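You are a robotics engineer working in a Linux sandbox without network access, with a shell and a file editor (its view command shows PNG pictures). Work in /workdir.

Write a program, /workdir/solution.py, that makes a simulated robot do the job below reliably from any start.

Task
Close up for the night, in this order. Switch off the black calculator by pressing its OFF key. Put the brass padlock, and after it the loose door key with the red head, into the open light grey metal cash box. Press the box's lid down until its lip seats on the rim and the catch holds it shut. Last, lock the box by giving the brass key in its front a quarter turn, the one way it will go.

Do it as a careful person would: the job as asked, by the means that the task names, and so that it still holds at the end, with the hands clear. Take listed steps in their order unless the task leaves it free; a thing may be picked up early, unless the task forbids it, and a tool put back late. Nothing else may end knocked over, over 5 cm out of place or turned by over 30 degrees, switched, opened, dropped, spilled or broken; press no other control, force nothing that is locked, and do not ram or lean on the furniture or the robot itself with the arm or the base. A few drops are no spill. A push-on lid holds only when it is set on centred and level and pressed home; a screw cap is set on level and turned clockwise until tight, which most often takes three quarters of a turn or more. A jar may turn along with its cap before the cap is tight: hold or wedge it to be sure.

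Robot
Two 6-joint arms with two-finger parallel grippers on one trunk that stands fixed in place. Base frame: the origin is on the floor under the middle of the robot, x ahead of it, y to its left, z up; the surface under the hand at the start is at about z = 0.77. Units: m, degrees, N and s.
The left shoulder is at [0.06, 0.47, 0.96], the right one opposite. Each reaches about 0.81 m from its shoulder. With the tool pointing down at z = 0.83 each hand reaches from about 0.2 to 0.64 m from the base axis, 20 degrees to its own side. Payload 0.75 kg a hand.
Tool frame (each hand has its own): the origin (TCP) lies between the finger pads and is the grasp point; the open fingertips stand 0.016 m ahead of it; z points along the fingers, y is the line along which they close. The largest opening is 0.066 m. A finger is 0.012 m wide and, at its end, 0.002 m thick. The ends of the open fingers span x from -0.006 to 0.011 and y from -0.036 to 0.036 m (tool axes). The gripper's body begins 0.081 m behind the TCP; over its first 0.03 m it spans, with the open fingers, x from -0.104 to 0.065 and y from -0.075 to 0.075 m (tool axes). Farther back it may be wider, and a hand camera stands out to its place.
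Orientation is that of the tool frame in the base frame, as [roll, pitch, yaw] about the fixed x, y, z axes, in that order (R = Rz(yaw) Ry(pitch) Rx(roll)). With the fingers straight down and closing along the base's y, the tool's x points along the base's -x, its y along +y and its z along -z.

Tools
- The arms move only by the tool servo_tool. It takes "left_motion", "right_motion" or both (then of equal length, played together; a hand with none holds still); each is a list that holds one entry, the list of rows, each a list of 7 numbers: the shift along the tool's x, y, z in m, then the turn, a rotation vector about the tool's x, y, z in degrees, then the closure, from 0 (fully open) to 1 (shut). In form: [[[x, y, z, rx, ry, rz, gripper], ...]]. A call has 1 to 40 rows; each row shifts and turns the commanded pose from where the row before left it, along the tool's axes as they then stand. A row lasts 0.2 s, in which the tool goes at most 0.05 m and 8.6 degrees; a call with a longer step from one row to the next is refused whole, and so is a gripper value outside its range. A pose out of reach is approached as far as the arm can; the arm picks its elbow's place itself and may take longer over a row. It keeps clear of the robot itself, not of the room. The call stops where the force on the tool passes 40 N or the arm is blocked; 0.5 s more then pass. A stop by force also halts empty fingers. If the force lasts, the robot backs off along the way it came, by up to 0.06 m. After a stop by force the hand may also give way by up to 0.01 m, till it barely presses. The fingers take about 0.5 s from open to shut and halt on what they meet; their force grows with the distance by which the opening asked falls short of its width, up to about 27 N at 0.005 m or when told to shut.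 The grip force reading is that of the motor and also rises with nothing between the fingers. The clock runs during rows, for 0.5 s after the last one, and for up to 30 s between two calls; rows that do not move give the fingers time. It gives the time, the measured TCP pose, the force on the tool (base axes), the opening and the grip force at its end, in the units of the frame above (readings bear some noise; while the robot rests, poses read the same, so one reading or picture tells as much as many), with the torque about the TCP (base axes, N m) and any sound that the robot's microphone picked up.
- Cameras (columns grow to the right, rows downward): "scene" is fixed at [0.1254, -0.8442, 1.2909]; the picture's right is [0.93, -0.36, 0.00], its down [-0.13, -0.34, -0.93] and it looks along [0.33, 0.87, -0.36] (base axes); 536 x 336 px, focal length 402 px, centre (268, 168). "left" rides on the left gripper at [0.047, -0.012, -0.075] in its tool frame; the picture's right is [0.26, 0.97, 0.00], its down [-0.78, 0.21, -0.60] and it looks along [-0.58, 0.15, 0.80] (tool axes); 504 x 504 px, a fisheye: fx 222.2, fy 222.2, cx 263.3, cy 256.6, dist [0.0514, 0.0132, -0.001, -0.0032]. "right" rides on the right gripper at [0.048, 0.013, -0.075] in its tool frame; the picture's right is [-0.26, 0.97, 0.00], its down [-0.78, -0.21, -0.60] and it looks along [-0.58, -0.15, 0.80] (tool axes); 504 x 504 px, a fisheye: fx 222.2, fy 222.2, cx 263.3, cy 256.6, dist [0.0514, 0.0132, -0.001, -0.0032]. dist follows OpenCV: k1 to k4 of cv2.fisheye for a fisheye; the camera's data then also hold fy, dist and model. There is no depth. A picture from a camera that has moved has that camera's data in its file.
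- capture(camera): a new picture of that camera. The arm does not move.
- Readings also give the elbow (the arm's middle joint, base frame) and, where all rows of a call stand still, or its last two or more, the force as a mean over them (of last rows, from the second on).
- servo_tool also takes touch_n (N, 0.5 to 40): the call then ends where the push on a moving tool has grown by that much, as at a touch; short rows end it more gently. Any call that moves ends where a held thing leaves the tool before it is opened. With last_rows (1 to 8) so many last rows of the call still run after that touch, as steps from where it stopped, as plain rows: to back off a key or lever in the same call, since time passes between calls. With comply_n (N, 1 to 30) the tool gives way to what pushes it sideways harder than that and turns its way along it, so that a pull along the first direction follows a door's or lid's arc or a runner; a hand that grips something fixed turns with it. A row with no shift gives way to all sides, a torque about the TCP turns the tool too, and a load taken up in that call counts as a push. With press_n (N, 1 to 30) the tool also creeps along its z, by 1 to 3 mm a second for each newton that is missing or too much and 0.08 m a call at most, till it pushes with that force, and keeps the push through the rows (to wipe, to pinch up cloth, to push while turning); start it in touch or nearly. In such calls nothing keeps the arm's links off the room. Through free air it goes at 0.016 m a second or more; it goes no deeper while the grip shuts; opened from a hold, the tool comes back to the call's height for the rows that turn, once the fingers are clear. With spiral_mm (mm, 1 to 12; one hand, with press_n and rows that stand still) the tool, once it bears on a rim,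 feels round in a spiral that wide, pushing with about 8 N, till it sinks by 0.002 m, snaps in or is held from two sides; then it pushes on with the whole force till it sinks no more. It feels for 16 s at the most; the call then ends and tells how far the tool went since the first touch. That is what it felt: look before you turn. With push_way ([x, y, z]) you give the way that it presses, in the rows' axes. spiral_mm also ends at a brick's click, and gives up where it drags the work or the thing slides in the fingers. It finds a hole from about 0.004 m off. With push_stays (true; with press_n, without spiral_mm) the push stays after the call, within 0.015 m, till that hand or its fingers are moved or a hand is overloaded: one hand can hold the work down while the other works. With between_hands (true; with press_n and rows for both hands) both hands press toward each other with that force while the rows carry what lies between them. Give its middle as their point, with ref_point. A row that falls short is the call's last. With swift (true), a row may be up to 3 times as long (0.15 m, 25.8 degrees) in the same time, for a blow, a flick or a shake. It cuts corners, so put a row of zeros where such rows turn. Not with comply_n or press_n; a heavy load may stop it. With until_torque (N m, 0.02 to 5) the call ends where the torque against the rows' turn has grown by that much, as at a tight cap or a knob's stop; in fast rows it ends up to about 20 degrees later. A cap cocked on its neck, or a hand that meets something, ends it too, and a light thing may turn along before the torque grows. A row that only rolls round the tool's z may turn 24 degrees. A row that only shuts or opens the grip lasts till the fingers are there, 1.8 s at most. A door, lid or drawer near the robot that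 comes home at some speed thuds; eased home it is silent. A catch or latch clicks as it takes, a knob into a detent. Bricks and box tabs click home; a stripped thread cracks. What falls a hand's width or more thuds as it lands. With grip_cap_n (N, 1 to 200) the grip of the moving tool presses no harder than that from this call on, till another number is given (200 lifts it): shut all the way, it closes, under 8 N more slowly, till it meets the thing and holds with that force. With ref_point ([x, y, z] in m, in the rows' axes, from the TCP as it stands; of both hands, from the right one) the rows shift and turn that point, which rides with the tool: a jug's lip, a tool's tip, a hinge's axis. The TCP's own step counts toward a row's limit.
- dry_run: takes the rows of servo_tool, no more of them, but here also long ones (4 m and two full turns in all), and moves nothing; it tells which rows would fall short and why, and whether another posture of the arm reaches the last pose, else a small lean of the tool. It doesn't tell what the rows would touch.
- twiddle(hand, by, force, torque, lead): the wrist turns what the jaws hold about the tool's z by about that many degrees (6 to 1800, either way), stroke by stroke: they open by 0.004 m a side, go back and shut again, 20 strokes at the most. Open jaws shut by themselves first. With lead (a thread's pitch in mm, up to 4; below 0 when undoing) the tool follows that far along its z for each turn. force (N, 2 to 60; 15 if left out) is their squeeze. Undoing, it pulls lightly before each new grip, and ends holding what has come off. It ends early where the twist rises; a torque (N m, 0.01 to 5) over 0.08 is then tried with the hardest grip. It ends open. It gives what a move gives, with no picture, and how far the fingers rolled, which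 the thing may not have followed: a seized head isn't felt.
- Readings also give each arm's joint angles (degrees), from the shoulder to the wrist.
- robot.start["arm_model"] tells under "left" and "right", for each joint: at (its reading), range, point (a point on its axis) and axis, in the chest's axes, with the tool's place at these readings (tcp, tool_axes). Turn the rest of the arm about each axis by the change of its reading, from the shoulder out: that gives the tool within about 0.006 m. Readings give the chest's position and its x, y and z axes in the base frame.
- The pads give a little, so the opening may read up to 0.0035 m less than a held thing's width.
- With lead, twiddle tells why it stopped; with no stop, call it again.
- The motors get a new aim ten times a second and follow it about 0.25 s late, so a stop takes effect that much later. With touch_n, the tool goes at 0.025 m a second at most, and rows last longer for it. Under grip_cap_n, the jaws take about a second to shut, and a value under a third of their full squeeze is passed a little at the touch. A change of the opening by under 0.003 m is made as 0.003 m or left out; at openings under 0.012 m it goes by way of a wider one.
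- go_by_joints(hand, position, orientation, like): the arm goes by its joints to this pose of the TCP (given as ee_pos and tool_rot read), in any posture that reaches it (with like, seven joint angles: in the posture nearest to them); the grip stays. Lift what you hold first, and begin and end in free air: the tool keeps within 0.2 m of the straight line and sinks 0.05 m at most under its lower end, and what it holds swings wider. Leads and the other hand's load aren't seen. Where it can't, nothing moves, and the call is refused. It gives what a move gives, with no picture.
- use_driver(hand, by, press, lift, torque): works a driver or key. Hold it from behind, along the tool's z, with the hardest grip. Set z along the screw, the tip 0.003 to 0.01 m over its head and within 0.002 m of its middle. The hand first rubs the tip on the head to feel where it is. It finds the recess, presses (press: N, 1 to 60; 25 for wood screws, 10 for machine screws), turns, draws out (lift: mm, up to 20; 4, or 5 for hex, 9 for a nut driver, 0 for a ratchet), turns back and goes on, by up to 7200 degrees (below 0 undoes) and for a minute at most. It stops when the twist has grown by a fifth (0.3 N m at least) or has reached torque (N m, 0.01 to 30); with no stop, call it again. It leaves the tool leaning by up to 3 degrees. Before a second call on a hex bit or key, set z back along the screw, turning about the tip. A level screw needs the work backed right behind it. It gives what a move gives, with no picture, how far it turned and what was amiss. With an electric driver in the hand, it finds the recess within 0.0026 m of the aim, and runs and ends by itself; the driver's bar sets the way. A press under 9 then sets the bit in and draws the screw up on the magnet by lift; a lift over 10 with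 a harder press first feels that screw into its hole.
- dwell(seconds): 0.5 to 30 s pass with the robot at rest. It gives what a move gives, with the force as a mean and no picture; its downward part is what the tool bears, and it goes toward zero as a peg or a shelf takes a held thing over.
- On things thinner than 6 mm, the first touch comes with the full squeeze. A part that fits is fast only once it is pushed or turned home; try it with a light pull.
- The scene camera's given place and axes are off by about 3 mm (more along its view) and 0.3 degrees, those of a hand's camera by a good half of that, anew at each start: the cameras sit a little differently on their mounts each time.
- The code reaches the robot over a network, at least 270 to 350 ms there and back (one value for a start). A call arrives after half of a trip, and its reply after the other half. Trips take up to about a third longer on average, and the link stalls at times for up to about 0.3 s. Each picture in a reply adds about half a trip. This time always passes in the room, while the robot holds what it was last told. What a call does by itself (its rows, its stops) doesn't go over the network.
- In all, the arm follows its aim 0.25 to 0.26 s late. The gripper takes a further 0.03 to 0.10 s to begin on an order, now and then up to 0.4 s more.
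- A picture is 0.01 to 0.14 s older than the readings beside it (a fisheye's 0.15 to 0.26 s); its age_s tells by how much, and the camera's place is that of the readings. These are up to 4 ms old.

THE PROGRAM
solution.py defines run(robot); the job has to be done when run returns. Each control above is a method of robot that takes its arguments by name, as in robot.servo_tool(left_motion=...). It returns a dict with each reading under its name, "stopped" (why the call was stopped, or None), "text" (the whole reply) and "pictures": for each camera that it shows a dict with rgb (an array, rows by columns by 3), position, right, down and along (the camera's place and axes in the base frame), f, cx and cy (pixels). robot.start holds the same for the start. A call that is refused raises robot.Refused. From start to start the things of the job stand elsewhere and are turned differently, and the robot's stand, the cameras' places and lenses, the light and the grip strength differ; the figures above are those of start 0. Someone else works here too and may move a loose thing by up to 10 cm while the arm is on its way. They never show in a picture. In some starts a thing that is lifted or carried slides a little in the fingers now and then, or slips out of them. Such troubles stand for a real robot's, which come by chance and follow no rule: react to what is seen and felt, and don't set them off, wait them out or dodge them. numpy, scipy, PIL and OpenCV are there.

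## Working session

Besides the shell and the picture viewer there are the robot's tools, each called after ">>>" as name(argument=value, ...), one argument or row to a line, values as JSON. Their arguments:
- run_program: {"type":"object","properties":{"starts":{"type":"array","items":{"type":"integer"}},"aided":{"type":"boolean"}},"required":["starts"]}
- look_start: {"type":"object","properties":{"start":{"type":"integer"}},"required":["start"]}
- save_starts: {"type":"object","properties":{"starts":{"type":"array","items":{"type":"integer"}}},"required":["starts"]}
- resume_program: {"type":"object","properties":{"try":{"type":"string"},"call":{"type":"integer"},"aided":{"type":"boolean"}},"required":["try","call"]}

Start 0 reads:
clock: 0.0
left_ee_pos: [0.262, 0.1248, 1.1275]
left_tool_rot: [179.4, -0.3, 179.9]
left_ft_force: [-0.1, 1.6, 0.4]
left_torque: [-0.05, -0.01, 0.01]
left_finger_gap: 0.066
left_gripper_force: 0.1
left_joint angles: [59.7, 10.6, 0.0, 63.3, 0.0, 106.8, 59.5]
left_elbow: [0.118, 0.3721, 1.244]
right_ee_pos: [0.3156, -0.1609, 1.0958]
right_tool_rot: [-179.4, -0.5, -179.9]
right_ft_force: [0.5, 0.4, 0.2]
right_torque: [0.01, -0.05, -0.03]
right_finger_gap: 0.066
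right_gripper_force: 0.1
right_joint angles: [50.4, 9.4, 0.0, 71.1, 0.0, 100.3, 50.2]
right_elbow: [0.1292, -0.3867, 1.2461]
chest position: [0.0, 0.0002, 0.96]
chest axes: [[1.0, -0.0002, 0.0], [0.0002, 1.0, 0.0], [0.0, 0.0, 1.0]]
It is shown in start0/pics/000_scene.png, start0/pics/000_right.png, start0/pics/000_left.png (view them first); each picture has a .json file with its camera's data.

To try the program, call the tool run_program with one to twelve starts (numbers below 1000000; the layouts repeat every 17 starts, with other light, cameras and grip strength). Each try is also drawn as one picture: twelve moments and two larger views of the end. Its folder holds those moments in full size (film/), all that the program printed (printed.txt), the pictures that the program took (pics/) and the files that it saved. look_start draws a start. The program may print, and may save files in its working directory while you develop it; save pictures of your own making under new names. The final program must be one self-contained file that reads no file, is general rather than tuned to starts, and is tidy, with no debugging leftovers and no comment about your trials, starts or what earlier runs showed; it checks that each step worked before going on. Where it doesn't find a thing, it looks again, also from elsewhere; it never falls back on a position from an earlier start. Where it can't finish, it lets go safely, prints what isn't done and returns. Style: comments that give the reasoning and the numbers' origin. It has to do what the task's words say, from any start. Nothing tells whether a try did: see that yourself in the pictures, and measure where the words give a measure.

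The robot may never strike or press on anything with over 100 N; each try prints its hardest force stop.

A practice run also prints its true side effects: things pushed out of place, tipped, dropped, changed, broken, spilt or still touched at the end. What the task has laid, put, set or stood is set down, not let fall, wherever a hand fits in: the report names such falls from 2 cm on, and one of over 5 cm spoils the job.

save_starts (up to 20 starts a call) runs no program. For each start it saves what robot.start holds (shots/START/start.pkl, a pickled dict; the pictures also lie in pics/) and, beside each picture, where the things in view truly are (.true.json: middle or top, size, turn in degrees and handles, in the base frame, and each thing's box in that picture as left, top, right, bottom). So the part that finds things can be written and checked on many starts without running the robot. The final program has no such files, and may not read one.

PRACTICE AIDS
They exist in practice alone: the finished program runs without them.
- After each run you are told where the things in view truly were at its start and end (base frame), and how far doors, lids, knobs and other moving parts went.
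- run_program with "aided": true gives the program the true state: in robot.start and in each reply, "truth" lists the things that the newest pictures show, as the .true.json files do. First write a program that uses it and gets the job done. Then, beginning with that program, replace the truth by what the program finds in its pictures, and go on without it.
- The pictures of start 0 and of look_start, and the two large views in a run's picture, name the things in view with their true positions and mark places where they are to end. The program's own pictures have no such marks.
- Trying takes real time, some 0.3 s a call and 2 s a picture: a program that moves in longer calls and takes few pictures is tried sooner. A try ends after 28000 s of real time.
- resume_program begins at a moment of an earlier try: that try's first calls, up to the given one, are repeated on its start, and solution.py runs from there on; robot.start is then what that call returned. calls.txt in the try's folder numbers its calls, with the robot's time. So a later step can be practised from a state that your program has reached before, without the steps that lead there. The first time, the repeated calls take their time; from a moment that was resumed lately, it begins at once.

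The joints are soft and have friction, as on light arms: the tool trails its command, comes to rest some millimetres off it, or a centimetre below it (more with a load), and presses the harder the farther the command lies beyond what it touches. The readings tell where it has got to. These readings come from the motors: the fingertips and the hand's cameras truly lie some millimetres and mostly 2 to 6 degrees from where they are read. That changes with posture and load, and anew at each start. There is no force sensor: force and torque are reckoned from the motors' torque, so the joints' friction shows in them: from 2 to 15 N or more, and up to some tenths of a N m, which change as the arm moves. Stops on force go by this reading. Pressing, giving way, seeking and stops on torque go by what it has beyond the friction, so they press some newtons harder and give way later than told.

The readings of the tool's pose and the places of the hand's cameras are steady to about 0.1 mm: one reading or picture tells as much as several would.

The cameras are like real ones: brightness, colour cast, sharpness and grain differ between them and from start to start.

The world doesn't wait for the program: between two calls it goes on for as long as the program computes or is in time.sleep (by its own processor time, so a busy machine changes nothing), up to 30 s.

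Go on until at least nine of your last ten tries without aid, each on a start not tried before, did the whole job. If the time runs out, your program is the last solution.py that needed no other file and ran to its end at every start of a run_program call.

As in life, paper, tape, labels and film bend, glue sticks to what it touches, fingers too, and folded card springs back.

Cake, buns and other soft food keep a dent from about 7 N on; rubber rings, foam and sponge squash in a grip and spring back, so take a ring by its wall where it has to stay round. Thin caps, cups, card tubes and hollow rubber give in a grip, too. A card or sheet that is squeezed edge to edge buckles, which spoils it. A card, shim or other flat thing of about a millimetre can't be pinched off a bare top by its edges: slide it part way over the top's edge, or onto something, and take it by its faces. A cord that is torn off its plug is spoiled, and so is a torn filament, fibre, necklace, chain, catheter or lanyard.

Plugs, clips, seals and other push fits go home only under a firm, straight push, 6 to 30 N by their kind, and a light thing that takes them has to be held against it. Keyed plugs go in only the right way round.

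```bash
cd /workdir; ls -laR . | head -50; cat start0/pics/*.json; nproc; free -g; python3 -c "import cv2, scipy, numpy, sys; print(cv2.__version__, scipy.__version__, numpy.__version__, sys.version)"
```

```text
.:
total 16
drwxr-xr-x  4 agent agent 4096 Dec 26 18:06 .
drwxr-xr-x 22 root  root  4096 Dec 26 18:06 ..
drwxr-xr-x  2 agent agent 4096 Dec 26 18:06 pics
drwxr-xr-x  3 agent agent 4096 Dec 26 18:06 start0

./pics:
total 8
drwxr-xr-x 2 agent agent 4096 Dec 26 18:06 .
drwxr-xr-x 4 agent agent 4096 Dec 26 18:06 ..

./start0:
total 12
drwxr-xr-x 3 agent agent 4096 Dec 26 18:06 .
drwxr-xr-x 4 agent agent 4096 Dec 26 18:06 ..
drwxr-xr-x 2 agent agent 4096 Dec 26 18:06 pics

./start0/pics:
total 1136
drwxr-xr-x 2 agent agent   4096 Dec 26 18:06 .
drwxr-xr-x 3 agent agent   4096 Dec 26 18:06 ..
-rw-r--r-- 1 agent agent    272 Jan  1  1970 000_left.json
-rw-r--r-- 1 agent agent 415570 Jan  1  1970 000_left.png
-rw-r--r-- 1 agent agent    276 Jan  1  1970 000_right.json
-rw-r--r-- 1 agent agent 410582 Jan  1  1970 000_right.png
-rw-r--r-- 1 agent agent    197 Jan  1  1970 000_scene.json
-rw-r--r-- 1 agent agent 308745 Jan  1  1970 000_scene.png
{"position": [0.2154, 0.1119, 1.2025], "right": [-0.2536, 0.9672, 0.0114], "down": [0.7793, 0.1974, 0.5948], "along": [0.573, 0.1597, -0.8038], "f": 222.2, "cx": 263.3, "cy": 256.6, "fy": 222.2, "dist": [0.0514, 0.0132, -0.001, -0.0032], "model": "fisheye", "age_s": 0.19}{"position": [0.2688, -0.1477, 1.1713], "right": [0.2552, 0.9668, -0.0124], "down": [0.7808, -0.1985, 0.5924], "along": [0.5703, -0.1609, -0.8055], "f": 222.2, "cx": 263.3, "cy": 256.6, "fy": 222.2, "dist": [0.0514, 0.0132, -0.001, -0.0032], "model": "fisheye", "age_s": 0.23}{"position": [0.1254, -0.8442, 1.2909], "right": [0.9341, -0.357, 0.0], "down": [-0.1293,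 -0.3382, -0.9322], "along": [0.3328, 0.8707, -0.362], "f": 402.4, "cx": 268.0, "cy": 168.0, "age_s": 0.039}2
               total        used        free      shared  buff/cache   available
Mem:               3           0           3           0           0           3
Swap:              0           0           0
4.12.0 1.16.1 2.3.5 3.13.15 (main, Aug  5 2026, 12:25:43) [GCC 15.3.0]
```

View /workdir/start0/pics/000_scene.png

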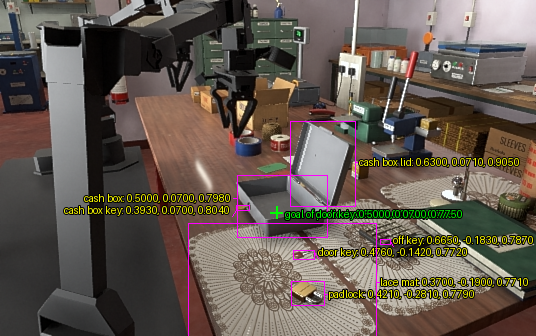

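View /workdir/start0/pics/000_right.png

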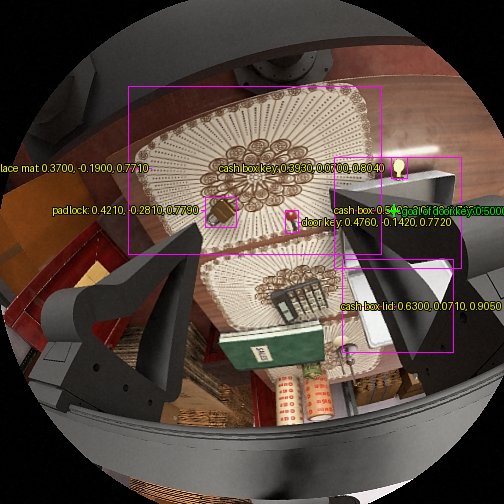

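View /workdir/start0/pics/000_left.png

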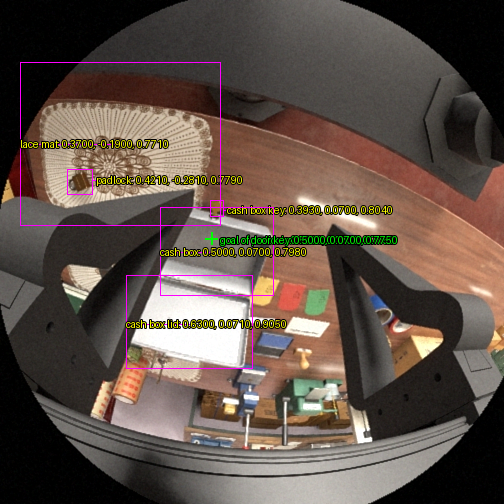

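>>> save_starts(
  starts=[0,1,2,3,4,5,6,7,8,9,10,11,12,13,14,15,16],
)

```text
shots/0: start.pkl, pics/000_scene.true.json, pics/000_right.true.json, pics/000_left.true.json
shots/1: start.pkl, pics/000_scene.true.json, pics/000_right.true.json, pics/000_left.true.json
shots/2: start.pkl, pics/000_scene.true.json, pics/000_right.true.json, pics/000_left.true.json
shots/3: start.pkl, pics/000_scene.true.json, pics/000_right.true.json, pics/000_left.true.json
shots/4: start.pkl, pics/000_scene.true.json, pics/000_right.true.json, pics/000_left.true.json
shots/5: start.pkl, pics/000_scene.true.json, pics/000_right.true.json, pics/000_left.true.json
shots/6: start.pkl, pics/000_scene.true.json, pics/000_right.true.json, pics/000_left.true.json
shots/7: start.pkl, pics/000_scene.true.json, pics/000_right.true.json, pics/000_left.true.json
shots/8: start.pkl, pics/000_scene.true.json, pics/000_right.true.json, pics/000_left.true.json
shots/9: start.pkl, pics/000_scene.true.json, pics/000_right.true.json, pics/000_left.true.json
shots/10: start.pkl, pics/000_scene.true.json, pics/000_right.true.json, pics/000_left.true.json
shots/11: start.pkl, pics/000_scene.true.json, pics/000_right.true.json, pics/000_left.true.json
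shots/12: start.pkl, pics/000_scene.true.json, pics/000_right.true.json, pics/000_left.true.json
shots/13: start.pkl, pics/000_scene.true.json, pics/000_right.true.json, pics/000_left.true.json
shots/14: start.pkl, pics/000_scene.true.json, pics/000_right.true.json, pics/000_left.true.json
shots/15: start.pkl, pics/000_scene.true.json, pics/000_right.true.json, pics/000_left.true.json
shots/16: start.pkl, pics/000_scene.true.json, pics/000_right.true.json, pics/000_left.true.json
```

```bash
cd /workdir; ls -R shots | head -40; cat shots/0/pics/*.true.json; pip list 2>/dev/null; which gcc g++
```

```text
shots:
0
1
10
11
12
13
14
15
16
2
3
4
5
6
7
8
9

shots/0:
pics
start.pkl

shots/0/pics:
000_left.json
000_left.png
000_left.true.json
000_right.json
000_right.png
000_right.true.json
000_scene.json
000_scene.png
000_scene.true.json

shots/1:
pics
start.pkl

shots/1/pics:
000_left.json
{"time_s": 0.0, "things": [{"name": "off key", "centre": [0.665, -0.183, 0.787], "handles": [[0.665, -0.183, 0.789]], "moves": "slides", "axis": [0.0, 0.0, -1.0], "now": -0.0, "shut_open": [0.0, 0.002]}, {"name": "padlock", "centre": [0.421, -0.281, 0.779], "size": [0.04, 0.062, 0.015], "yaw": -155.0, "tilt": 0, "foot_top_z": [0.771, 0.786], "box": [67, 169, 92, 194]}, {"name": "cash box", "top": [0.5, 0.07, 0.775], "size": [0.229, 0.147], "yaw": -90.0}, {"name": "door key", "centre": [0.476, -0.142, 0.772], "size": [0.05, 0.023, 0.002], "yaw": 3.0, "tilt": 0, "foot_top_z": [0.771, 0.774]}, {"name": "cash box lid", "centre": [0.63, 0.071, 0.905], "handles": [[0.636, 0.072, 0.991]], "moves": "turns", "axis": [0.0, 1.0, -0.01], "pivot": [0.586, 0.07, 0.826], "now": 105.0, "shut_open": [0.0, 105.0], "box": [126, 275, 252, 368]}, {"name": "cash box key", "centre": [0.393, 0.07, 0.804], "handles":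 [[0.391, 0.07, 0.804]], "moves": "turns", "axis": [1.0, 0.0, 0.0], "pivot": [0.412, 0.07, 0.804], "now": 90.0, "shut_open": [0.0, 90.0], "box": [210, 200, 223, 216]}, {"name": "lace mat", "centre": [0.37, -0.19, 0.771], "size": [0.45, 0.27, 0.001], "yaw": -89.0, "tilt": 0, "foot_top_z": [0.77, 0.771], "box": [20, 62, 220, 225]}, {"name": "cash box", "centre": [0.5, 0.07, 0.798], "size": [0.25, 0.168, 0.053], "yaw": -90.0, "tilt": 1, "foot_top_z": [0.77, 0.825], "box": [160, 207, 273, 295]}]}{"time_s": 0.0, "things": [{"name": "off key", "centre": [0.665, -0.183, 0.787], "handles": [[0.665, -0.183, 0.789]], "moves": "slides", "axis": [0.0, 0.0, -1.0], "now": -0.0, "shut_open": [0.0, 0.002]}, {"name": "padlock", "centre": [0.421, -0.281, 0.779], "size": [0.04, 0.062, 0.015], "yaw": -155.0, "tilt": 0, "foot_top_z": [0.771, 0.786], "box": [205, 197, 236, 227]}, {"name": "cash box", "top": [0.5, 0.07, 0.775], "size": [0.229, 0.147], "yaw": -90.0}, {"name": "door key", "centre": [0.476, -0.142, 0.772], "size": [0.05, 0.023, 0.002], "yaw": 3.0, "tilt": 0, "foot_top_z": [0.771, 0.774], "box": [285, 210, 298, 233]}, {"name": "cash box lid", "centre": [0.63, 0.071, 0.905], "handles": [[0.636, 0.072, 0.991]], "moves": "turns", "axis": [0.0, 1.0, -0.01], "pivot": [0.586, 0.07, 0.826], "now": 105.0, "shut_open": [0.0, 105.0], "box": [342, 259, 453, 352]}, {"name": "cash box key", "centre": [0.393, 0.07, 0.804], "handles": [[0.391, 0.07, 0.804]], "moves": "turns", "axis": [1.0, 0.0, 0.0], "pivot": [0.412, 0.07, 0.804], "now": 90.0, "shut_open": [0.0, 90.0], "box": [391, 157, 407, 178]}, {"name": "lace mat", "centre": [0.37, -0.19, 0.771], "size": [0.45, 0.27, 0.001], "yaw": -89.0, "tilt": 0, "foot_top_z": [0.77, 0.771], "box": [128, 86, 381, 254]}, {"name": "cash box", "centre": [0.5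, 0.07, 0.798], "size": [0.25, 0.168, 0.053], "yaw": -90.0, "tilt": 1, "foot_top_z": [0.77, 0.825], "box": [334, 157, 461, 268]}]}{"time_s": 0.0, "things": [{"name": "off key", "centre": [0.665, -0.183, 0.787], "handles": [[0.665, -0.183, 0.789]], "moves": "slides", "axis": [0.0, 0.0, -1.0], "now": -0.0, "shut_open": [0.0, 0.002], "box": [380, 239, 390, 244]}, {"name": "padlock", "centre": [0.421, -0.281, 0.779], "size": [0.04, 0.062, 0.015], "yaw": -155.0, "tilt": 0, "foot_top_z": [0.771, 0.786], "box": [291, 281, 324, 305]}, {"name": "cash box", "top": [0.5, 0.07, 0.775], "size": [0.229, 0.147], "yaw": -90.0}, {"name": "door key", "centre": [0.476, -0.142, 0.772], "size": [0.05, 0.023, 0.002], "yaw": 3.0, "tilt": 0, "foot_top_z": [0.771, 0.774], "box": [293, 250, 314, 259]}, {"name": "cash box lid", "centre": [0.63, 0.071, 0.905], "handles": [[0.636, 0.072, 0.991]], "moves": "turns", "axis": [0.0, 1.0, -0.01], "pivot": [0.586, 0.07, 0.826], "now": 105.0, "shut_open": [0.0, 105.0], "box": [290, 121, 355, 206]}, {"name": "cash box key", "centre": [0.393, 0.07, 0.804], "handles": [[0.391, 0.07, 0.804]], "moves": "turns", "axis": [1.0, 0.0, 0.0], "pivot": [0.412, 0.07, 0.804], "now": 90.0, "shut_open": [0.0, 90.0], "box": [236, 205, 249, 210]}, {"name": "lace mat", "centre": [0.37, -0.19, 0.771], "size": [0.45, 0.27, 0.001], "yaw": -89.0, "tilt": 0, "foot_top_z": [0.77, 0.771], "box": [188, 223, 376, 336]}, {"name": "cash box", "centre": [0.5, 0.07, 0.798], "size": [0.25, 0.168, 0.053], "yaw": -90.0, "tilt": 1, "foot_top_z": [0.77, 0.825], "box": [237, 175, 327, 237]}]}which: no gcc in (/usr/local/sbin:/usr/local/bin:/usr/sbin:/usr/bin:/sbin:/bin)
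which: no g++ in (/usr/local/sbin:/usr/local/bin:/usr/sbin:/usr/bin:/sbin:/bin)
```

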